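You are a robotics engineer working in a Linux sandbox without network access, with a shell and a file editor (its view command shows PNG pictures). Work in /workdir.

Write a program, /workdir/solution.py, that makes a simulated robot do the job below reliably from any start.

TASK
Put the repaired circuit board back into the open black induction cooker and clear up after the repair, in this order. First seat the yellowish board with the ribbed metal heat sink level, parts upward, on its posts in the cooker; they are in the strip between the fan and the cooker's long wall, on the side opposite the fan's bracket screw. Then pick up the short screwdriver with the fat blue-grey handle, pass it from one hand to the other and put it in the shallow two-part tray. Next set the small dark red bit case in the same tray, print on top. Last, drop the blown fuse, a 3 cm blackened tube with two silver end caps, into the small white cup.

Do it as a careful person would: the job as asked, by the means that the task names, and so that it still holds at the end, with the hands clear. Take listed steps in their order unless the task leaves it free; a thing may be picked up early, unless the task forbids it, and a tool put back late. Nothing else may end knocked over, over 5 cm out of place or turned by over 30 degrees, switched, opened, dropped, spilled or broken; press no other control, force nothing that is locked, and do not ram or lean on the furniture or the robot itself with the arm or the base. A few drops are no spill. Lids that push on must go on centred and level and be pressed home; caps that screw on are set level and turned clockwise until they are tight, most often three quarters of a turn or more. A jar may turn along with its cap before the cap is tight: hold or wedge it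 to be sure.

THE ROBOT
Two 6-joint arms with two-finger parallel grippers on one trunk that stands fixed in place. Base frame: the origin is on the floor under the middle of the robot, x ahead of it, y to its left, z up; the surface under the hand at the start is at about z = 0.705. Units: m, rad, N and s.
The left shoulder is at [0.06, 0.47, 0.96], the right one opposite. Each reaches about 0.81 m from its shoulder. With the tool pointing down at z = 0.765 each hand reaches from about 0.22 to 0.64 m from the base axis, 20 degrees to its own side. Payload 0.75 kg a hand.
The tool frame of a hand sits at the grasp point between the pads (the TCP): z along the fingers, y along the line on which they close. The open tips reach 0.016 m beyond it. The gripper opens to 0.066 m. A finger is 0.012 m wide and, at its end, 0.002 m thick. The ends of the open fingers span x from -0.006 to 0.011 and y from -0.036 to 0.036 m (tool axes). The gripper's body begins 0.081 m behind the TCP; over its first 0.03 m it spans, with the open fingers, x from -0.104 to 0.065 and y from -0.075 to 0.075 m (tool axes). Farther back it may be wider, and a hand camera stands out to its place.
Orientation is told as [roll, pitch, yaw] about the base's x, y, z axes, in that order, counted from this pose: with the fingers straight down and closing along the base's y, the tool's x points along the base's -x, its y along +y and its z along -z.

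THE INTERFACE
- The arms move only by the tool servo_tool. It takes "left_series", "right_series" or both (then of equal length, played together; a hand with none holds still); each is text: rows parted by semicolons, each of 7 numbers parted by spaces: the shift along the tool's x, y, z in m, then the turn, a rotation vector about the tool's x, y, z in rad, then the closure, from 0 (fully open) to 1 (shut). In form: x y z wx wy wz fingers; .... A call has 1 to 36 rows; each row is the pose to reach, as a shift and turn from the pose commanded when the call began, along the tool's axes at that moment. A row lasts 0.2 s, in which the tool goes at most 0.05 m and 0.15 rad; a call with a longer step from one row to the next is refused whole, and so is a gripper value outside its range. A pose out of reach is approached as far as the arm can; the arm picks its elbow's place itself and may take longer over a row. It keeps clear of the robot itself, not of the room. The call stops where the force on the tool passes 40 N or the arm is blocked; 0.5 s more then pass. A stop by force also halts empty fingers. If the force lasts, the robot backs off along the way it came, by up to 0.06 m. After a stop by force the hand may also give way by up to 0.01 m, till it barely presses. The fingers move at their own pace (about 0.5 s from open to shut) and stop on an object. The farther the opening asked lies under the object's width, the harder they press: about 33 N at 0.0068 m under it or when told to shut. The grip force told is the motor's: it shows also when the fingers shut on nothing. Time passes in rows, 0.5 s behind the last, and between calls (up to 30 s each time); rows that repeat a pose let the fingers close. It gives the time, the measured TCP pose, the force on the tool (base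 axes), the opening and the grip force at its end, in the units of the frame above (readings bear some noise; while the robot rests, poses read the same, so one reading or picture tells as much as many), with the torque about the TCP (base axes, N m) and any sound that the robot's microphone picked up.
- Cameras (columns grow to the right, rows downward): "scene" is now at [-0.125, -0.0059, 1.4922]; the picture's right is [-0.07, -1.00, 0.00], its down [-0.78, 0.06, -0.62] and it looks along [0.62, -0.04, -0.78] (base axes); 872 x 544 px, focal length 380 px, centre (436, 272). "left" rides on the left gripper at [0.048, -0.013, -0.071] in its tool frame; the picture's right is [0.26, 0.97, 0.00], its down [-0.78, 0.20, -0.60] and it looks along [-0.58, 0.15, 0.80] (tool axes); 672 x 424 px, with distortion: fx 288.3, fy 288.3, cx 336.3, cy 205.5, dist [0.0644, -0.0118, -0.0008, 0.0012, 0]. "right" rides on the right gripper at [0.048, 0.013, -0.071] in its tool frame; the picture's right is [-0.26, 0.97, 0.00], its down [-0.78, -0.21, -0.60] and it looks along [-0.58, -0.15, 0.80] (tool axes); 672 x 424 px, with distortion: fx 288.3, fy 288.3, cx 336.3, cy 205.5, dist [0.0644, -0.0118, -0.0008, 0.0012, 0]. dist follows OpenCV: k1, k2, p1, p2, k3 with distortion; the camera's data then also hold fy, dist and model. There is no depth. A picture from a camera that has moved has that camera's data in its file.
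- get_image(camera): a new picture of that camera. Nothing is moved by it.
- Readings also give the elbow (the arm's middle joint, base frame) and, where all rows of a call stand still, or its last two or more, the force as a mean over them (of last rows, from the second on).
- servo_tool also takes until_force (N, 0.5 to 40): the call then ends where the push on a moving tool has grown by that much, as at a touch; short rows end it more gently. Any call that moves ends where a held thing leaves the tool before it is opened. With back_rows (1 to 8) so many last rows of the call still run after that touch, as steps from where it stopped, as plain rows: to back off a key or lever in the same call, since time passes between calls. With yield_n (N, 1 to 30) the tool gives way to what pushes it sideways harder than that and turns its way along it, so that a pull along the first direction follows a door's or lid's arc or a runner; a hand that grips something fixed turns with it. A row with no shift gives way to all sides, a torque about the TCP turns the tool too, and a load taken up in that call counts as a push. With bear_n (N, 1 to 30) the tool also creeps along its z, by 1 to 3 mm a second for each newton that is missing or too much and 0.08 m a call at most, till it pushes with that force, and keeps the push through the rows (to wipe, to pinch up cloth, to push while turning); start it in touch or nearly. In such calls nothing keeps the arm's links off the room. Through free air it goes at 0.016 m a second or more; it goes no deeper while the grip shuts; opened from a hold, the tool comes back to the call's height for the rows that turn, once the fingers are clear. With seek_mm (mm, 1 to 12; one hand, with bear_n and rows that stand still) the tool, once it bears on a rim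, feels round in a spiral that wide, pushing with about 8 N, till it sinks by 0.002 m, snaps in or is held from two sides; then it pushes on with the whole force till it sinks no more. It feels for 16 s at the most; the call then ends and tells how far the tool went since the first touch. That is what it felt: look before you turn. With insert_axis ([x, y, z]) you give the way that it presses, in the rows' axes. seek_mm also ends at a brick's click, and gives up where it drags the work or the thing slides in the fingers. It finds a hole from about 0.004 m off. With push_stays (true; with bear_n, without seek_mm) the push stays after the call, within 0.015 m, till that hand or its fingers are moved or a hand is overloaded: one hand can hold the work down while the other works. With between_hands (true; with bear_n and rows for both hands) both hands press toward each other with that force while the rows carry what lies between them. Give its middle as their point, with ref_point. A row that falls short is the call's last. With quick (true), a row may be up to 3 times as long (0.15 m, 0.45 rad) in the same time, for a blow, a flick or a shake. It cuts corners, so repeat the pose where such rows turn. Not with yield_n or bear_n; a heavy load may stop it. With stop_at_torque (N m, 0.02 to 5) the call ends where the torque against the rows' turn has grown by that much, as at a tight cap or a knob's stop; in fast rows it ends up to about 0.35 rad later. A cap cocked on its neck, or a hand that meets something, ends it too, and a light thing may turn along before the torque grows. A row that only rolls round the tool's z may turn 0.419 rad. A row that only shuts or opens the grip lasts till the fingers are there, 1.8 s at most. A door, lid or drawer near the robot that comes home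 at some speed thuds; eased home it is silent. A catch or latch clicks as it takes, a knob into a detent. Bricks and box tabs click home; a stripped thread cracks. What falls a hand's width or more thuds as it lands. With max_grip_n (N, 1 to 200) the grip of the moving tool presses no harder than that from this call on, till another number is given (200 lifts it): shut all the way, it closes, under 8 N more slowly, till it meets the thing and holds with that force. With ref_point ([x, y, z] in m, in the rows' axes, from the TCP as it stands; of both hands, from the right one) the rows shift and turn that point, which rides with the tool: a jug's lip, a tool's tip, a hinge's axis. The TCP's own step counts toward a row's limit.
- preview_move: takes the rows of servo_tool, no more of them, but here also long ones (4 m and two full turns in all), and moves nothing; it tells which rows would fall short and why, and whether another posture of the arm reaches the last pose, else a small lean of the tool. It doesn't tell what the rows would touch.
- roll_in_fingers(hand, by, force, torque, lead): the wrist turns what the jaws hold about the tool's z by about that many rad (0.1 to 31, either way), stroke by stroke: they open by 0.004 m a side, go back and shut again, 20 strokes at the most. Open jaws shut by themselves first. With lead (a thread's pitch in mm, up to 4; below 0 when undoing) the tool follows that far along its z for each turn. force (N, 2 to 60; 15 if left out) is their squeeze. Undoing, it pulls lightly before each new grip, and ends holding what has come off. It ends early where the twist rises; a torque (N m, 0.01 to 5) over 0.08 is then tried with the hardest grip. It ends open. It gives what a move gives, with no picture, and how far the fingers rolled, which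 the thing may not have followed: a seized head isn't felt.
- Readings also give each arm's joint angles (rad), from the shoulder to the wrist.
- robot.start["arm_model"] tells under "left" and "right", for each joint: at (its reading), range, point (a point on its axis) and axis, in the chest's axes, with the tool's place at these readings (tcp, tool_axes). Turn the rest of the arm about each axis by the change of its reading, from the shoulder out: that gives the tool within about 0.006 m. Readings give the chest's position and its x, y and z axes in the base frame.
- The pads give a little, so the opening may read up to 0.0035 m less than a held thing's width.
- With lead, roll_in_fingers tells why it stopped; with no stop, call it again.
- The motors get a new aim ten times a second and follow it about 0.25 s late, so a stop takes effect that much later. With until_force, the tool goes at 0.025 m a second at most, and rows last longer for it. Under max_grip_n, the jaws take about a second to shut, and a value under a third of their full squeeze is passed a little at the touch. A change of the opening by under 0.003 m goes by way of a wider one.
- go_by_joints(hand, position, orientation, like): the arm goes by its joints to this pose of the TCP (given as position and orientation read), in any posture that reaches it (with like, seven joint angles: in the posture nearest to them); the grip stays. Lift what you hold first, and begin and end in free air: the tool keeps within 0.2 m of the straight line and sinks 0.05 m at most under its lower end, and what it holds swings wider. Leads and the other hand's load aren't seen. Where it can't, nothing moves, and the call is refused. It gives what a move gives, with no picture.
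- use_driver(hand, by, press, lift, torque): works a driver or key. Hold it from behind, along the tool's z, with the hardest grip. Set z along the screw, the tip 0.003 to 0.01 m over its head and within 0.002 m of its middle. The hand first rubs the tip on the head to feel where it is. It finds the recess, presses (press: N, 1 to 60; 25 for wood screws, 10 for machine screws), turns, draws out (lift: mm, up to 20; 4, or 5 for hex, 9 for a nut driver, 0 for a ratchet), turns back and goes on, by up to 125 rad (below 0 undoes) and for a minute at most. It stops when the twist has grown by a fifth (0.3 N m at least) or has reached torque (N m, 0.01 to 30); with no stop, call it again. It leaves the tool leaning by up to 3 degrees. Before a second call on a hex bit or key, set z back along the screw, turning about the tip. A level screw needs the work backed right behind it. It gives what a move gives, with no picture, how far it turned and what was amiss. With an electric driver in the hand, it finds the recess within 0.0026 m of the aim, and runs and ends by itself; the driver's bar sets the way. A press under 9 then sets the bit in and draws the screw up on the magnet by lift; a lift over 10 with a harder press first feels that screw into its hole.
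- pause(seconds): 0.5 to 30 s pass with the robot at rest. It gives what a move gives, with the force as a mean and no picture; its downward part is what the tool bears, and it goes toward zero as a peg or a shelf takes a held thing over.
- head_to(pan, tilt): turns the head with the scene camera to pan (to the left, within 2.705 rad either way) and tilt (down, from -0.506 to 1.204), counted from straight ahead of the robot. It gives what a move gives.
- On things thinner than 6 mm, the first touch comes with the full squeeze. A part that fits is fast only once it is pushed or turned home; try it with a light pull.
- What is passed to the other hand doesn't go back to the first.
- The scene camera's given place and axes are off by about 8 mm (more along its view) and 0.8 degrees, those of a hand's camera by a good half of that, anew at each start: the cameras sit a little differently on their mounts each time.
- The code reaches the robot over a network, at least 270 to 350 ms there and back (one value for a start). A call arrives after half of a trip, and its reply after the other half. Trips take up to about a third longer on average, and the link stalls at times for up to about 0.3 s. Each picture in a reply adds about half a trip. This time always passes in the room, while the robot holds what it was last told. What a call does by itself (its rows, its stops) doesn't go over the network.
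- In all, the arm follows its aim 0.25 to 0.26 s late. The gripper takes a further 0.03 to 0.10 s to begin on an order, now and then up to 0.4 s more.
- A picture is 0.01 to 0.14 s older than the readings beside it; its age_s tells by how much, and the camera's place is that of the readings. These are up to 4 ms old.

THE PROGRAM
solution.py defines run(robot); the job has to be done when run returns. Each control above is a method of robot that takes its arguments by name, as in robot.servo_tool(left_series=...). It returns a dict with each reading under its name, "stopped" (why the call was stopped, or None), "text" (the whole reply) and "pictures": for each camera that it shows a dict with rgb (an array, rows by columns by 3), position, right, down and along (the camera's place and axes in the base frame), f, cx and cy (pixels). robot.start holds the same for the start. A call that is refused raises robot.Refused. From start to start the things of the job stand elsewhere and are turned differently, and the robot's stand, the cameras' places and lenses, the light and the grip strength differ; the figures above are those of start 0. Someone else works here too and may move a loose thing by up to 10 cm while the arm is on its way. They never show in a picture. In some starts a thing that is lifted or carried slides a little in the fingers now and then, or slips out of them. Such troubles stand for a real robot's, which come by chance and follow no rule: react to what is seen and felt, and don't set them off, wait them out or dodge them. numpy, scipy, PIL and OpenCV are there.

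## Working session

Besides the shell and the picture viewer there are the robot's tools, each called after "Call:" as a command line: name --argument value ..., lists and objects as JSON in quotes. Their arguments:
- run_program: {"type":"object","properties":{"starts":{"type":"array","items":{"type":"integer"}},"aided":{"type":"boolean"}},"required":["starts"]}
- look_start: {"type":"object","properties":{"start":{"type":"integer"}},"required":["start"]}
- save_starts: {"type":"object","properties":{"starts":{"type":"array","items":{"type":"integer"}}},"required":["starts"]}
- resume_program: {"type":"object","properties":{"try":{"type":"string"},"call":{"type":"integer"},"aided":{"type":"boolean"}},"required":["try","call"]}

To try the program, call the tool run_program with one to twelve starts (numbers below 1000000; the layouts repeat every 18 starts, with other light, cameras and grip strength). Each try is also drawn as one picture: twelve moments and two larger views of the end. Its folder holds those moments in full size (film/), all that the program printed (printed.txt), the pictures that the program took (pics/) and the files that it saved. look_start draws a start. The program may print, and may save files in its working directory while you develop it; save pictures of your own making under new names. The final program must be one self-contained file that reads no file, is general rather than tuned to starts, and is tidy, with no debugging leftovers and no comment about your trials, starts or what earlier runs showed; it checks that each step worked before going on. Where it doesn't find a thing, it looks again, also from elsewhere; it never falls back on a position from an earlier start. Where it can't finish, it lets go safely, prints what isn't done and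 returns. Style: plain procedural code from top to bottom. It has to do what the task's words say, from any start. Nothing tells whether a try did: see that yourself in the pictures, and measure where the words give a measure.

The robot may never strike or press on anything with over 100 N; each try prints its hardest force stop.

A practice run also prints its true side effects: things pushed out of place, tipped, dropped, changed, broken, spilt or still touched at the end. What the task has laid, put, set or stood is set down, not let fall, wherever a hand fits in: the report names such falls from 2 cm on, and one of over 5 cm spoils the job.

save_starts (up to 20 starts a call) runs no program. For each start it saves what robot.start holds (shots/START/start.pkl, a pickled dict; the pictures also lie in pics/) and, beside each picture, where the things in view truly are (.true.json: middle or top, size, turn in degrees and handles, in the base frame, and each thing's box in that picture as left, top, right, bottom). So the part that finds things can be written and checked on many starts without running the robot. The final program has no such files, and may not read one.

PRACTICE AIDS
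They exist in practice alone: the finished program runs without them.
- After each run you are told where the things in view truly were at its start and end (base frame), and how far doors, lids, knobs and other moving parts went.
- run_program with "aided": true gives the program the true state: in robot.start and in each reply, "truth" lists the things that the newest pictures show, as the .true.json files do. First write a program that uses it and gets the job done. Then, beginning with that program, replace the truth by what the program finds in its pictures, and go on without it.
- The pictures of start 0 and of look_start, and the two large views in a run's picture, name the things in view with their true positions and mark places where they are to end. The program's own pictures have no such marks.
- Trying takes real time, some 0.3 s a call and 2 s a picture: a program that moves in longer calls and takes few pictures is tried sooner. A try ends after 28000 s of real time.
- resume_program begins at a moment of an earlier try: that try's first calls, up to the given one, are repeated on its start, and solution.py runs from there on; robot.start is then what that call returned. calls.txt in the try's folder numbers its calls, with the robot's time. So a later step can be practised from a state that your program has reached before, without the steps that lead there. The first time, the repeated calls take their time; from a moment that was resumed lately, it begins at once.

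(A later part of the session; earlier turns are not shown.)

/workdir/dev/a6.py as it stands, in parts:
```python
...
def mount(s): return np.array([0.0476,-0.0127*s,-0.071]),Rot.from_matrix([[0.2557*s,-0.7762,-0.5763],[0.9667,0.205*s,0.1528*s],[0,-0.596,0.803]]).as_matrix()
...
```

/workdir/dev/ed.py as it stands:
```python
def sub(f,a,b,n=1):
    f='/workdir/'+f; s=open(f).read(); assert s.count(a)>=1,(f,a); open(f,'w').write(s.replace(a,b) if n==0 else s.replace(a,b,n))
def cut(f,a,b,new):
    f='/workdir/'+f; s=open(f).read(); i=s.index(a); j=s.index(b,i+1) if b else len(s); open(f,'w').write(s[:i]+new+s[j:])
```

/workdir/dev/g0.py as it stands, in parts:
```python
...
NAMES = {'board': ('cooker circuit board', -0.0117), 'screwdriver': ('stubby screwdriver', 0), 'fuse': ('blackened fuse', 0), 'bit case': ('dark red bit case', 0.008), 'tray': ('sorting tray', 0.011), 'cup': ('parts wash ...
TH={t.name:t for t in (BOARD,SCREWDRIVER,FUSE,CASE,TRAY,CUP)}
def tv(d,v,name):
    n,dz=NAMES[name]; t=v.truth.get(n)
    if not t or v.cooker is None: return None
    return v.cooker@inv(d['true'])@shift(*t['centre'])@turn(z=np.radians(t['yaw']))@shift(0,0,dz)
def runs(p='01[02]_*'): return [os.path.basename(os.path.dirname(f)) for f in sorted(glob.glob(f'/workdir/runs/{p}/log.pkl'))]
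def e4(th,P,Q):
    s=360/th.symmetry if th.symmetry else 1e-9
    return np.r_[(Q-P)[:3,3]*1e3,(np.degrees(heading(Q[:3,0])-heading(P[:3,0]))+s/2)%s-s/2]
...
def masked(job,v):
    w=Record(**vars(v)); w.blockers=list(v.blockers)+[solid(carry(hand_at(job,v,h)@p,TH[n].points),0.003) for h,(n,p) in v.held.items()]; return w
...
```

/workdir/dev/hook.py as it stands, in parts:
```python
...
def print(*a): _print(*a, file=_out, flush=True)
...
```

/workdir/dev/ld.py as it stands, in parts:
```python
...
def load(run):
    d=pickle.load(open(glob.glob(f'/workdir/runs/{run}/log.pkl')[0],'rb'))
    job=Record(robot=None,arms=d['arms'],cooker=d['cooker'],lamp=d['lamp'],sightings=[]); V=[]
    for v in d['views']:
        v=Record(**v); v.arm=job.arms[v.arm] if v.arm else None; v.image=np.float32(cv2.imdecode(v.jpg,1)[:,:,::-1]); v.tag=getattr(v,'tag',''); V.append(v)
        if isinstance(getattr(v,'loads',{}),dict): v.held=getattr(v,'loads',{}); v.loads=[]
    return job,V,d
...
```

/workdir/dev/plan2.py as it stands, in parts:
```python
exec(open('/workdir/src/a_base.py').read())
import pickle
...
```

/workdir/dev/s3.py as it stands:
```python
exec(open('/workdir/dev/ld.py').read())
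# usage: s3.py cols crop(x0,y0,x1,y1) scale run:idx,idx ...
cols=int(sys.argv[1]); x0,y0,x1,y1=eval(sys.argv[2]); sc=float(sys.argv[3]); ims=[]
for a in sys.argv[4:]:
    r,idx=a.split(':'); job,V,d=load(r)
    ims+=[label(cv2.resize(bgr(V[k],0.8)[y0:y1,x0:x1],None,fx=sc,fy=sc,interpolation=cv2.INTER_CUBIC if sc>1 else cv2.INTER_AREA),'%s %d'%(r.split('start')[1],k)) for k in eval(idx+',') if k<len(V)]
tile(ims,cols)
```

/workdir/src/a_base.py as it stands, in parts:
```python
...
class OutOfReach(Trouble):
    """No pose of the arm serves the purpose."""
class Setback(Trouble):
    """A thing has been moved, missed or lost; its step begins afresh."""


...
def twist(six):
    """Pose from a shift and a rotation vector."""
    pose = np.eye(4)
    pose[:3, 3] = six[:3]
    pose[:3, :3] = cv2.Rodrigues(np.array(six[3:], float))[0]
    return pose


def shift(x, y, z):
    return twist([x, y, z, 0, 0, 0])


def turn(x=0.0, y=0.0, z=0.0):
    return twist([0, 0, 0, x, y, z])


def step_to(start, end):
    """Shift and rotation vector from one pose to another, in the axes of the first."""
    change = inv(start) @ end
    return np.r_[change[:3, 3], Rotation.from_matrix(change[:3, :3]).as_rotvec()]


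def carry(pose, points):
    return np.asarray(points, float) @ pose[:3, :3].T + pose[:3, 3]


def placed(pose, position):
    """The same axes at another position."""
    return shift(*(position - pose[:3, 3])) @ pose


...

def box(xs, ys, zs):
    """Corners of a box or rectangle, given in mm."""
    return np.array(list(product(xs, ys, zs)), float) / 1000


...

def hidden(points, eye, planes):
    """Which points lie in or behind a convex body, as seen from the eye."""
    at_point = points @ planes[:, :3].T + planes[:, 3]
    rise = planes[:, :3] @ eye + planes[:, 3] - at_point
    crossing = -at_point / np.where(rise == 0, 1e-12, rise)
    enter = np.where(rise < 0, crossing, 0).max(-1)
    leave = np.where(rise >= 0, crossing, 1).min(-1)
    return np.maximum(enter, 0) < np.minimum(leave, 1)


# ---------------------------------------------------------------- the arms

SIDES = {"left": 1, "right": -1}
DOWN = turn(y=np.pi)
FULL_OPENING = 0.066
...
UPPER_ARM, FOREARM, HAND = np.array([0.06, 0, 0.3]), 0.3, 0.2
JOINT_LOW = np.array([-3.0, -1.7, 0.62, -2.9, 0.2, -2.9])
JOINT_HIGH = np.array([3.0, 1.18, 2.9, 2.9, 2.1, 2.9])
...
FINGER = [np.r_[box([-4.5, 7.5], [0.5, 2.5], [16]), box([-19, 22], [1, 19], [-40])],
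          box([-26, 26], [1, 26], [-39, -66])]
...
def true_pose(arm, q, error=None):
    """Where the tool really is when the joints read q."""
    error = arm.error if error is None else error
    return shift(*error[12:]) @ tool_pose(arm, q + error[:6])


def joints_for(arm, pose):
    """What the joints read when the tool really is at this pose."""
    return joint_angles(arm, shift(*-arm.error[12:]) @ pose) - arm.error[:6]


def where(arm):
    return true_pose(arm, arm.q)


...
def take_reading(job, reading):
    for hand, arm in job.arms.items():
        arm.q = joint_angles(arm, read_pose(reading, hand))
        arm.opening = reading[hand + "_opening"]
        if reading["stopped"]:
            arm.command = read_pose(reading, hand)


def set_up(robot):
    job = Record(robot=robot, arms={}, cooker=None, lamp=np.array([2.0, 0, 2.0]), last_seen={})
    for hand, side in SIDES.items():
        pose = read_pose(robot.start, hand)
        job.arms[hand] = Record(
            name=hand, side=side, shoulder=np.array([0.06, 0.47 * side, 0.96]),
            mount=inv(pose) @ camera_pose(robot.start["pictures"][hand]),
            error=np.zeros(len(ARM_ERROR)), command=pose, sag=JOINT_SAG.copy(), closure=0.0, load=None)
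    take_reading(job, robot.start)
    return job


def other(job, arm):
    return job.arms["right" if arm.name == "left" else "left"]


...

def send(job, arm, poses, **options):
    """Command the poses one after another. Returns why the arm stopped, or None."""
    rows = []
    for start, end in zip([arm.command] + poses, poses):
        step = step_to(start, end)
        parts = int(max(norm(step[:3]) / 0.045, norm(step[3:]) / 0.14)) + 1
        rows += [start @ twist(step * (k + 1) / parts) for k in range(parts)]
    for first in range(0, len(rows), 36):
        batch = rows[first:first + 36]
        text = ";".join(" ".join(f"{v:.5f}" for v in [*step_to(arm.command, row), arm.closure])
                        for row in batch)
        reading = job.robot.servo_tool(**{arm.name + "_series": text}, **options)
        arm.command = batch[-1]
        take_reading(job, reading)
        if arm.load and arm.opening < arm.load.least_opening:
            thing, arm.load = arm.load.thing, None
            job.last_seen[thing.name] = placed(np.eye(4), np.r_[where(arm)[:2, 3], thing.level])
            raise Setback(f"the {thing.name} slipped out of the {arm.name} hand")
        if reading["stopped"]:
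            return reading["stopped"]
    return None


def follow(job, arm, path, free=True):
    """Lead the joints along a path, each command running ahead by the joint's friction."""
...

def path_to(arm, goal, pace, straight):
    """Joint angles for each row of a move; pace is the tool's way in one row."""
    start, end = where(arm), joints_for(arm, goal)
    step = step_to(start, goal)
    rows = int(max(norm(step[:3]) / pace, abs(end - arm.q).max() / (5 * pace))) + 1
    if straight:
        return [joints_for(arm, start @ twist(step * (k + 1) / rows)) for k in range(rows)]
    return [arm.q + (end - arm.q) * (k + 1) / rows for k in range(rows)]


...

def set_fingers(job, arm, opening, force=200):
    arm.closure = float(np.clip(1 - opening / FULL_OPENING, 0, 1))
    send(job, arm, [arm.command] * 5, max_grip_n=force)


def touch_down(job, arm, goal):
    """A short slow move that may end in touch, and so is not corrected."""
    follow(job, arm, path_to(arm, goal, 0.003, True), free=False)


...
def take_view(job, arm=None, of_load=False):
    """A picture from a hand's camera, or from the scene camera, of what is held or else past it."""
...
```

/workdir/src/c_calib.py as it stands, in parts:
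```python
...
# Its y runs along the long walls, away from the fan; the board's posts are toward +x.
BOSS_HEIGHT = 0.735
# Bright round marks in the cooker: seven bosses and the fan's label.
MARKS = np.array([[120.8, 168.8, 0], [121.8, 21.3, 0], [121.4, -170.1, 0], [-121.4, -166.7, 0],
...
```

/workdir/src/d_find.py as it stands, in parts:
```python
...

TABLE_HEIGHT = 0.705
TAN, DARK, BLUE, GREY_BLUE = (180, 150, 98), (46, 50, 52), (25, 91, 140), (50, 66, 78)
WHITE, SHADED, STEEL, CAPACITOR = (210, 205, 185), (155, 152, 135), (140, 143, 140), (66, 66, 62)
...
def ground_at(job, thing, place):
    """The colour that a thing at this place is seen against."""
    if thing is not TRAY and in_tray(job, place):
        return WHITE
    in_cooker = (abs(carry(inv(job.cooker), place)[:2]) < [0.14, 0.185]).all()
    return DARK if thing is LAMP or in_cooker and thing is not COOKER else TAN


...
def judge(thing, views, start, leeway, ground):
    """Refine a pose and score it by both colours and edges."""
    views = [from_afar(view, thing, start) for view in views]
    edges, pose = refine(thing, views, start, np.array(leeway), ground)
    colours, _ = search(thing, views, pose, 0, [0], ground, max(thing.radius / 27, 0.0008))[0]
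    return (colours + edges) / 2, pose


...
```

```bash
cd /workdir; cat > dev/g6.py <<'E'
exec(open('/workdir/dev/g0.py').read())
for r in runs():
    job,V,d=load(r); o=r[4:]
    first=[v.n for a,v in zip(V,V[1:]) if any(h not in a.held for h in v.held)]
    for n in first:
        ms=[m for m in d['moves'] if m[8]==n]
        h=[h for h in V[n].held if h not in V[n-1].held][0]; arm=job.arms[h]
        k=[i for i,m in enumerate(ms) if m[0]==h and true_pose(arm,m[3])[2,3]<true_pose(arm,m[2])[2,3]-0.003]
        if not k: continue
        m=ms[k[-1]]; o+=' | %s %s'%(V[n].held[h][0][:4],((true_pose(arm,m[4])-true_pose(arm,m[3]))[:3,3]*1e3).round(1))
    print(o[:210])
E
python dev/g6.py; python dev/s3.py 3 "(0,0,672,424)" 0.85 012_start112:17,19,22 012_start108:50,52,56
```

```text
start0 | boar [1.7 1.3 2.9] | scre [-0.4 -0.3  0.2] | scre [-0.5 -0.8 -0.3] | bit  [-0.6 -1.   0.3]
start8 | boar [-2.2 -0.3 -2.7] | scre [ 0.1 -1.1 -0.6] | scre [-1.4 -0.7 -0.8] | bit  [-0.  -0.3  0.7]
start108 | boar [1.1 1.3 2.1] | scre [ 0.9 -1.   0.8] | scre [ 0.1 -0.1 -2.1] | bit  [ 0.2 -0.8  0.6] | fuse [-0.2 -0.3  0. ]
start112 | boar [1.5 1.8 4.2] | scre [ 0.3 -0.5 -0. ] | scre [-0.5  1.1 -0.6]
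start114 | boar [1.1 1.1 2.7] | scre [-0.6 -0.4 -0.3] | scre [ 0.9 -0.8 -1.6] | bit  [0.9 0.  0.3] | fuse [ 1.2 -0.1  2. ]
start116 | boar [-0.2  0.8 -1.4] | scre [-0.2 -0.4 -0.2] | scre [-1.5 -0.4 -0.6] | bit  [-0.4  1.2  4.3] | fuse [-0.3  0.6 -1.3]
start119 | boar [ 1.3 -0.2  1.9] | scre [ 1.6 -1.2  2.3] | scre [ 0.1 -1.9 -0.1] | bit  [0.2 0.  1. ] | bit  [-2.1  7.9  2.4]
start125 | boar [-0.1 -0.7  1.6] | scre [-0.9  0.1  0.3] | scre [ 0.1 -0.5 -0.9] | bit  [-0.1 -1.3  0.4] | fuse [-1.9  0.9 -0.4]
```

View /workdir/dev/v.png

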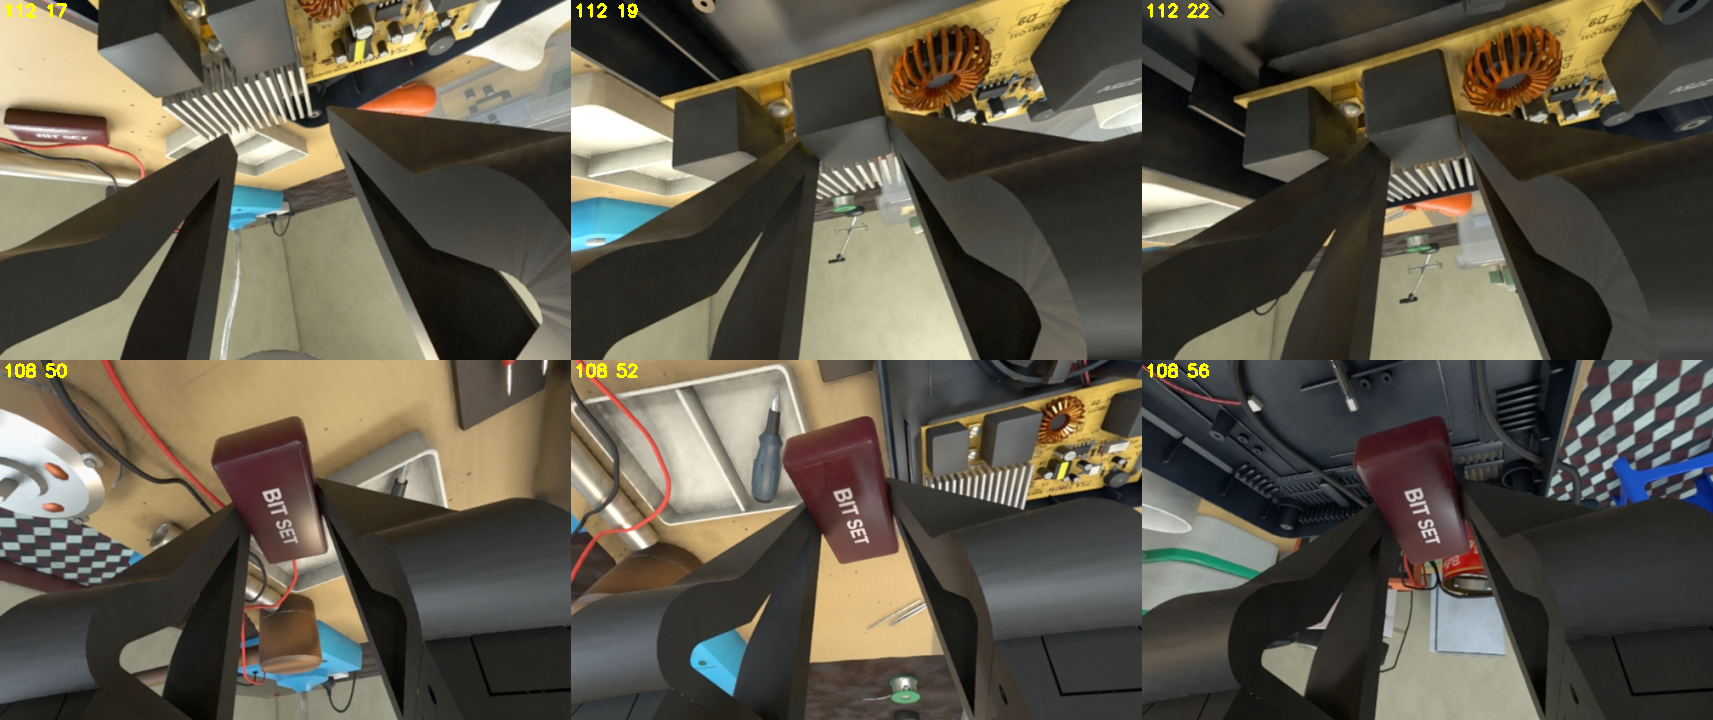

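```bash
cd /workdir; cat > /tmp/e.py <<'E'
exec(open('/workdir/dev/ed.py').read())
A='src/a_base.py'
sub(A,'''    """A thing has been moved, missed or lost; its step begins afresh."""''','''    """A thing has been moved, missed or lost; its step is taken up again."""''')
sub(A,'''def hidden(points''','''def block_gap(frame, blocks, points):
    """How far points are from blocks (x from, x to, y from, y to, top; mm in a frame). Negative inside."""
    x, y, z = np.moveaxis(carry(inv(frame), points), -1, 0)[..., None]
    x_from, x_to, y_from, y_to, top = np.transpose(blocks) / 1000
    beyond = np.stack([np.maximum(x_from - x, x - x_to), np.maximum(y_from - y, y - y_to), z - top])
    return (norm(np.maximum(beyond, 0), axis=0) + np.minimum(beyond.max(0), 0)).min(-1)


def hidden(points''')
cut(A,'def set_up','    for hand, side in SIDES','''def set_up(robot):
    """The record of all that is known; cooker and lamp have rough places until they are found."""
    job = Record(robot=robot, arms={}, cooker=shift(0.45, 0.05, BOSS_HEIGHT), lamp=np.array([2.0, 0, 2.0]),
                 last_seen={}, seated=False, passed=False)
''')
sub(A,'''# ---------------------------------------------------------------- the arms

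''','''# ---------------------------------------------------------------- the arms

TABLE_HEIGHT, BOSS_HEIGHT = 0.705, 0.735
''')
sub('src/c_calib.py','BOSS_HEIGHT = 0.735\n','')
sub('src/d_find.py','TABLE_HEIGHT = 0.705\n','')
cut(A,'        if arm.load and arm.opening <','        if reading["stopped"]:\n            return','''        check_loads(job)
''')
sub(A,'''def send(job, arm''','''def check_loads(job):
    for arm in job.arms.values():
        if arm.load and arm.opening < arm.load.least_opening:
            thing, arm.load = arm.load.thing, None
            job.last_seen[thing.name] = shift(*where(arm)[:2, 3], thing.level)
            raise Setback(f"the {thing.name} slipped out of the {arm.name} hand")


def send(job, arm''')
cut(A,'def path_to','def set_fingers','''def path_to(arm, goal, pace):
    """Joint angles for each row of a straight move; pace is the tool's way in one row."""
    start = where(arm)
    step = step_to(start, goal)
    rows = int(max(norm(step[:3]), abs(joints_for(arm, goal) - arm.q).max() / 5) / pace) + 1
    return [joints_for(arm, start @ twist(step * (k + 1) / rows)) for k in range(rows)]


def arrived(arm, goal, within):
    miss = step_to(where(arm), goal)
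    return norm(miss[:3]) < within and norm(miss[3:]) < 0.008 + 4 * within


def move(job, arm, goal, within=0.006, pace=0.022):
    """Bring the tool straight to the goal, and correct until it is close enough."""
    stops = 0
    for _ in range(6):
        stops += bool(follow(job, arm, path_to(arm, goal, pace)))
        if stops > 2:
            raise Setback(f"the {arm.name} arm was stopped on its way")
        if arrived(arm, goal, within):
            return


''')
sub(A,'path_to(arm, goal, 0.003, True)','path_to(arm, goal, 0.003)')
E
python /tmp/e.py
cat > src/b_poses.py <<'E'


# ---------------------------------------------------------------- choosing poses

# Balls (x, y, z, radius in the tool's axes) that cover the hand behind its fingers.
HAND_BALLS = np.array([[-85, 0, -108, 32], [0, 55, -100, 28], [0, -55, -100, 28], [45, 0, -88, 24],
                       [0, 0, -145, 48], [0, 0, -200, 45]]) / 1000
# The lamp's shade hangs askew; its place is the middle of its rim.
SHADE_RADIUS, SHADE_TILT = 0.095, turn(x=0.31)
# How high things stand on the bench, as blocks in the cooker's frame: the work area, the cooker, the strip
# behind it, the clutter at both sides, and the boxes stacked at the back.
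SKYLINE = [(-999, 999, -999, 999, -7), (-145, 145, -188, 188, 6), (145, 999, -150, 999, 20),
           (-999, 999, 210, 999, 50), (-999, 999, -999, -375, 45),
           (235, 999, -150, 999, 92), (235, 999, 135, 999, 115), (0, 999, 280, 999, 145)]
LOOSE_BOARD = (-145, 160, -230, 60, 37)
# Lines of sight in the tool's axes: between open fingers, and beside what the left hand holds.
BETWEEN_FINGERS, BESIDE_LOAD = np.array([-0.40, 0, 0.92]), np.array([-0.15, 0.55, 0.82])


def hand_axes(yaw, forward=0.0, sideways=0.0):
    """Fingers down, turned by yaw, then leaning ahead and to the robot's right."""
    return turn(x=-sideways, y=-forward) @ turn(z=yaw) @ DOWN


def finger_points(opening):
    """Points along the edges of the fingers' ends, in the tool's axes."""
    edges = np.linspace(FINGER[0][:4], FINGER[0][4:], 15)[:11].reshape(-1, 3) + [0, opening / 2, 0]
    return np.r_[edges, edges * [1, -1, 1]]


def bench_gap(job, points):
    return block_gap(job.cooker, SKYLINE + [LOOSE_BOARD] * (not job.seated), points)


def hand_gap(job, pose):
    return (bench_gap(job, carry(pose, HAND_BALLS[:, :3])) - HAND_BALLS[:, 3]).min()


def tip_gap(job, arm, pose):
    """How far the fingers and what they hold would be from the bench."""
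    points = finger_points(arm.opening)[::3]
    if arm.load:
        points = np.r_[points, carry(arm.load.pose, arm.load.thing.points[::3])]
    return bench_gap(job, carry(pose, points)).min()


def lamp_gap(job, pose):
    balls = carry(inv(shift(*job.lamp) @ SHADE_TILT) @ pose, HAND_BALLS[:, :3])
    beside = np.maximum(norm(balls[:, :2], axis=1) - SHADE_RADIUS, 0)
    return (np.hypot(beside, np.minimum(balls[:, 2], 0)) - HAND_BALLS[:, 3]).min()


def hands_apart(one, two):
    """The gap between two hands behind their fingers."""
    apart = norm(carry(one, HAND_BALLS[:, :3])[:, None] - carry(two, HAND_BALLS[:, :3]), axis=2)
    return (apart - HAND_BALLS[:, 3] - HAND_BALLS[:, 3:]).min()


def feasible(job, arm, pose, margin=0.012):
    """Whether the arm can take this pose with its hand clear of bench and lamp."""
    q = joints_for(arm, pose)
    return ((JOINT_LOW < q) & (q < JOINT_HIGH)).all() and hand_gap(job, pose) > margin and lamp_gap(job, pose) > 0.025


def strain(arm, pose):
    """Grows as the elbow straightens, where the joints' friction reads as a large force."""
    return 5 * max(1.05 - joints_for(arm, pose)[2], 0)**2


def route(job, arm, goal):
    """Joint angles along the flattest arc that keeps hand and load clear of bench, lamp and other hand."""
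    direct = [true_pose(arm, q) for q in np.linspace(arm.q, joints_for(arm, goal), 17)]
    bulge = np.sin(np.linspace(0, np.pi, 17)).round(6)**0.6
    other_hand = where(other(job, arm))
    least, best = np.inf, None
    for back, up in sorted(product([0, 0.025, 0.06, 0.1], [0, 0.01, 0.025, 0.05, 0.08, 0.12]), key=sum):
        cost, path = back + up, []
        if cost > least:
            break
        for pose, share in zip(direct, bulge):
            path.append(np.clip(joints_for(arm, shift(-back * share, 0, up * share) @ pose), JOINT_LOW, JOINT_HIGH))
            pose = true_pose(arm, path[-1])
            gaps = np.array([tip_gap(job, arm, pose) - (0.018 if arm.load else 0.028), hand_gap(job, pose) - 0.025,
                             lamp_gap(job, pose) - 0.035, hands_apart(pose, other_hand) - 0.035])
            cost += 300 * (np.minimum(gaps, 0)**2).sum() + 0.2 * max(0.9 - path[-1][2], 0)**2
        if cost < least:
            least, best = cost, np.array(path)
    places = np.array([true_pose(arm, q)[:3, 3] for q in best])
    ways = np.maximum(norm(np.diff(places, axis=0), axis=1), abs(np.diff(best, axis=0)).max(1) / 5)
    rows = np.r_[0, np.cumsum(ways)] / 0.024
    ticks = np.linspace(0, rows[-1], int(rows[-1]) + 2)[1:]
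    return np.transpose([np.interp(ticks, rows, angles) for angles in best.T])


def travel(job, arm, goal, within=0.02):
    """Go to a pose through free air."""
    for _ in range(4):
        if not follow(job, arm, route(job, arm, goal)) or arrived(arm, goal, 0.02):
            break
    else:
        raise Setback(f"the {arm.name} arm was stopped on its way")
    if not arrived(arm, goal, within):
        move(job, arm, goal, within)


def park(job, arm):
    goal = shift(0.25, 0.34 * arm.side, 0.96) @ DOWN
    if not arrived(arm, goal, 0.05):
        travel(job, arm, goal, within=0.03)


def look_pose(arm, target, axes, distance):
    """The pose with these axes from which the camera sees the target past fingers and load."""
    sight = BESIDE_LOAD * [1, arm.side, 1] if arm.load else BETWEEN_FINGERS
    return placed(axes, target - carry(axes, arm.mount[:3, 3] + distance * sight))


def look_at(job, arm, target, distance, yaw, lean=0.0, earlier=None):
    """Take a picture of a point, from near this yaw and lean and from another side than an earlier view."""
    choices = np.array(list(product(np.arange(-8, 9) * 0.3, np.arange(-1, 6) * 0.15, np.arange(-4, 5) * 0.15,
                                    [0, 0.03, 0.07])))
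    costs = (choices - [0, lean, 0, 0])**2 @ [0.1, 1, 1, 50]
    least, best = np.inf, None
    for k in np.argsort(costs, kind="stable"):
        if costs[k] > least:
            break
        swing, forward, sideways, further = choices[k]
        pose = look_pose(arm, target, hand_axes(yaw + swing, forward, sideways), distance + further)
        if (feasible(job, arm, pose, margin=0.04) and tip_gap(job, arm, pose) > 0.035
                and hands_apart(pose, where(other(job, arm))) > 0.05):
            cost = costs[k] + strain(arm, pose)
            if earlier:
                cost += 1.5 * max(0.4 - angle_between((pose @ arm.mount)[:3, 3] - target,
                                                      earlier.pose[:3, 3] - target), 0)
            if cost < least:
                least, best = cost, pose
    if best is None:
        raise OutOfReach(f"the {arm.name} hand cannot look there")
    travel(job, arm, best)
    return take_view(job, arm)


def drawn_in(arm, pose):
    """The pose, moved toward the shoulder where it is too far."""
    wrist = pose[:3, 3] - HAND * pose[:3, 2] - arm.shoulder
    excess = max(norm(wrist) - 0.56, 0)
    return shift(*(-excess * wrist[:2] / norm(wrist[:2])), 0) @ pose


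# Calibration looks of the left hand (mirrored for the right one):
# x and y of the point on the cooker, then yaw, lean ahead and lean sideways.
SURVEY = [(-0.1, 0.1, -1.5, 0.1, -0.1), (0.05, -0.1, -2.2, 0.4, -0.5), (-0.1, -0.05, -1.5, 0.3, 0.3),
          (-0.05, 0.15, -0.7, 0.1, 0.4), (-0.05, 0.1, -0.1, 0.5, -0.1), (0.05, -0.05, 0.5, 0.0, 0.5),
          (-0.05, -0.05, 0.8, -0.2, 0.6)]


def survey_poses(job, arm):
    for x, y, yaw, forward, sideways in SURVEY:
        axes = hand_axes(yaw * arm.side, forward, sideways * arm.side)
        pose = drawn_in(arm, look_pose(arm, job.cooker[:3, 3] + [x, y * arm.side, 0], axes, 0.26))
        if feasible(job, arm, pose, margin=0.04) and tip_gap(job, arm, pose) > 0.035:
            yield pose
E
cat > /tmp/e.py <<'E'
exec(open('/workdir/dev/ed.py').read())
sub('src/a_base.py','''def box(xs''','''def angle_between(one, two):
    return np.arctan2(norm(np.cross(one, two)), one @ two)


def box(xs''')
E
python /tmp/e.py
cat > dev/g7.py <<'E'
exec(open('/workdir/dev/g0.py').read())
import collections
S=collections.defaultdict(list); Fa=collections.defaultdict(list)
for r in runs(sys.argv[1]):
    job,V,d=load(r)
    for n in d['notes']:
        if n[0]!='fit' or n[1] not in NAMES or n[2]==[0] or n[4]==0.008: continue
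        _,name,vs,plane,reach,F,_=n; P=tv(d,V[vs[-1]],name); th=TH[name]
        job.cooker=V[vs[-1]].cooker; T=tv(d,V[vs[-1]],'tray'); job.last_seen={} if T is None else {'tray':T}
        kind=(name,'two' if len(vs)==2 else 'one'); views=[masked(job,V[k]) for k in vs]; best=0
        for s,Q in F[:3]:
            s,Q=judge(th,views,Q,[0.003,0.003,0.002,*th.wobble,0.05],ground_at(job,th,Q[:3,3]))
            e=None if P is None else e4(th,P,Q)
            if e is not None and norm(e[:2])<12: best=max(best,s)
            else: Fa[kind].append((round(s,2),r[9:],vs[-1]))
        if best: S[kind].append((round(best,2),r[9:],vs[-1]))
pickle.dump((dict(S),dict(Fa)),open(sys.argv[2],'wb'))
E
(timeout 560 python dev/g7.py '01[02]_start*[0489]' /tmp/a.pkl & timeout 560 python dev/g7.py '01[02]_start*[256]' /tmp/b.pkl; wait); python - <<'E'
import pickle,numpy as np
a,b=[pickle.load(open(f'/tmp/{k}.pkl','rb')) for k in 'ab']
f=lambda L:' '.join('%.2f(%s:%d)'%x for x in L)
for k in sorted(set(a[0])|set(b[0])):
    t=sorted(a[0].get(k,[])+b[0].get(k,[])); x=sorted(a[1].get(k,[])+b[1].get(k,[]))[::-1]
    print(k,'med %.2f'%np.median([s[0] for s in t]),f(t[:4]),'| FALSE',f(x[:4]))
E
```

```text
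('bit case', 'one') med 0.61 0.06(119:121) 0.24(119:109) 0.26(119:115) 0.31(119:102) | FALSE 0.46(119:112) 0.38(114:44) 0.37(119:120) 0.37(119:100)
('bit case', 'two') med 0.72 0.30(119:115) 0.53(108:74) 0.53(114:56) 0.60(119:70) | FALSE 0.25(119:108) 0.23(119:110) 0.23(119:99) 0.21(119:119)
('board', 'one') med 0.74 0.62(108:15) 0.62(119:15) 0.63(114:15) 0.65(0:15) | FALSE 0.34(112:15) 0.32(119:23) 0.32(114:23) 0.32(112:23)
('board', 'two') med 0.76 0.71(108:16) 0.71(119:16) 0.71(8:16) 0.72(112:16) | FALSE 
('cup', 'one') med 0.55 0.51(125:74) 0.52(108:93) 0.52(114:57) 0.53(108:81) | FALSE 0.24(116:57) 0.24(114:57) 0.22(116:63) 0.21(125:57)
('cup', 'two') med 0.54 0.51(114:58) 0.52(108:82) 0.52(108:94) 0.52(114:67) | FALSE 
('fuse', 'one') med 0.61 0.53(108:78) 0.53(116:60) 0.54(108:84) 0.55(125:71) | FALSE 0.52(114:59) 0.51(114:68) 0.48(114:86) 0.47(114:98)
('fuse', 'two') med 0.64 0.57(108:78) 0.58(108:84) 0.61(108:90) 0.62(108:102) | FALSE 0.51(114:75) 0.42(114:69) 0.40(114:95) 0.39(114:87)
('screwdriver', 'one') med 0.59 0.45(114:42) 0.48(0:47) 0.51(125:28) 0.51(8:47) | FALSE 0.39(108:42) 0.38(114:42) 0.38(0:46) 0.35(8:46)
('screwdriver', 'two') med 0.56 0.47(0:28) 0.51(114:43) 0.52(125:28) 0.54(0:47) | FALSE 
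('tray', 'one') med 0.67 0.36(0:64) 0.42(119:63) 0.50(108:62) 0.50(108:68) | FALSE 0.55(0:57) 0.54(119:64) 0.51(119:89) 0.49(108:64)
('tray', 'two') med 0.72 0.36(119:88) 0.38(119:93) 0.47(119:63) 0.50(0:65) | FALSE 0.33(108:65) 0.23(0:78) 0.22(108:63) 0.22(108:55)
```

```bash
cd /workdir; python dev/s3.py 3 "(0,0,672,424)" 0.85 012_start119:63,64,88,109,115,121 010_start0:57,64 012_start114:75
```

```text
(no output)
```

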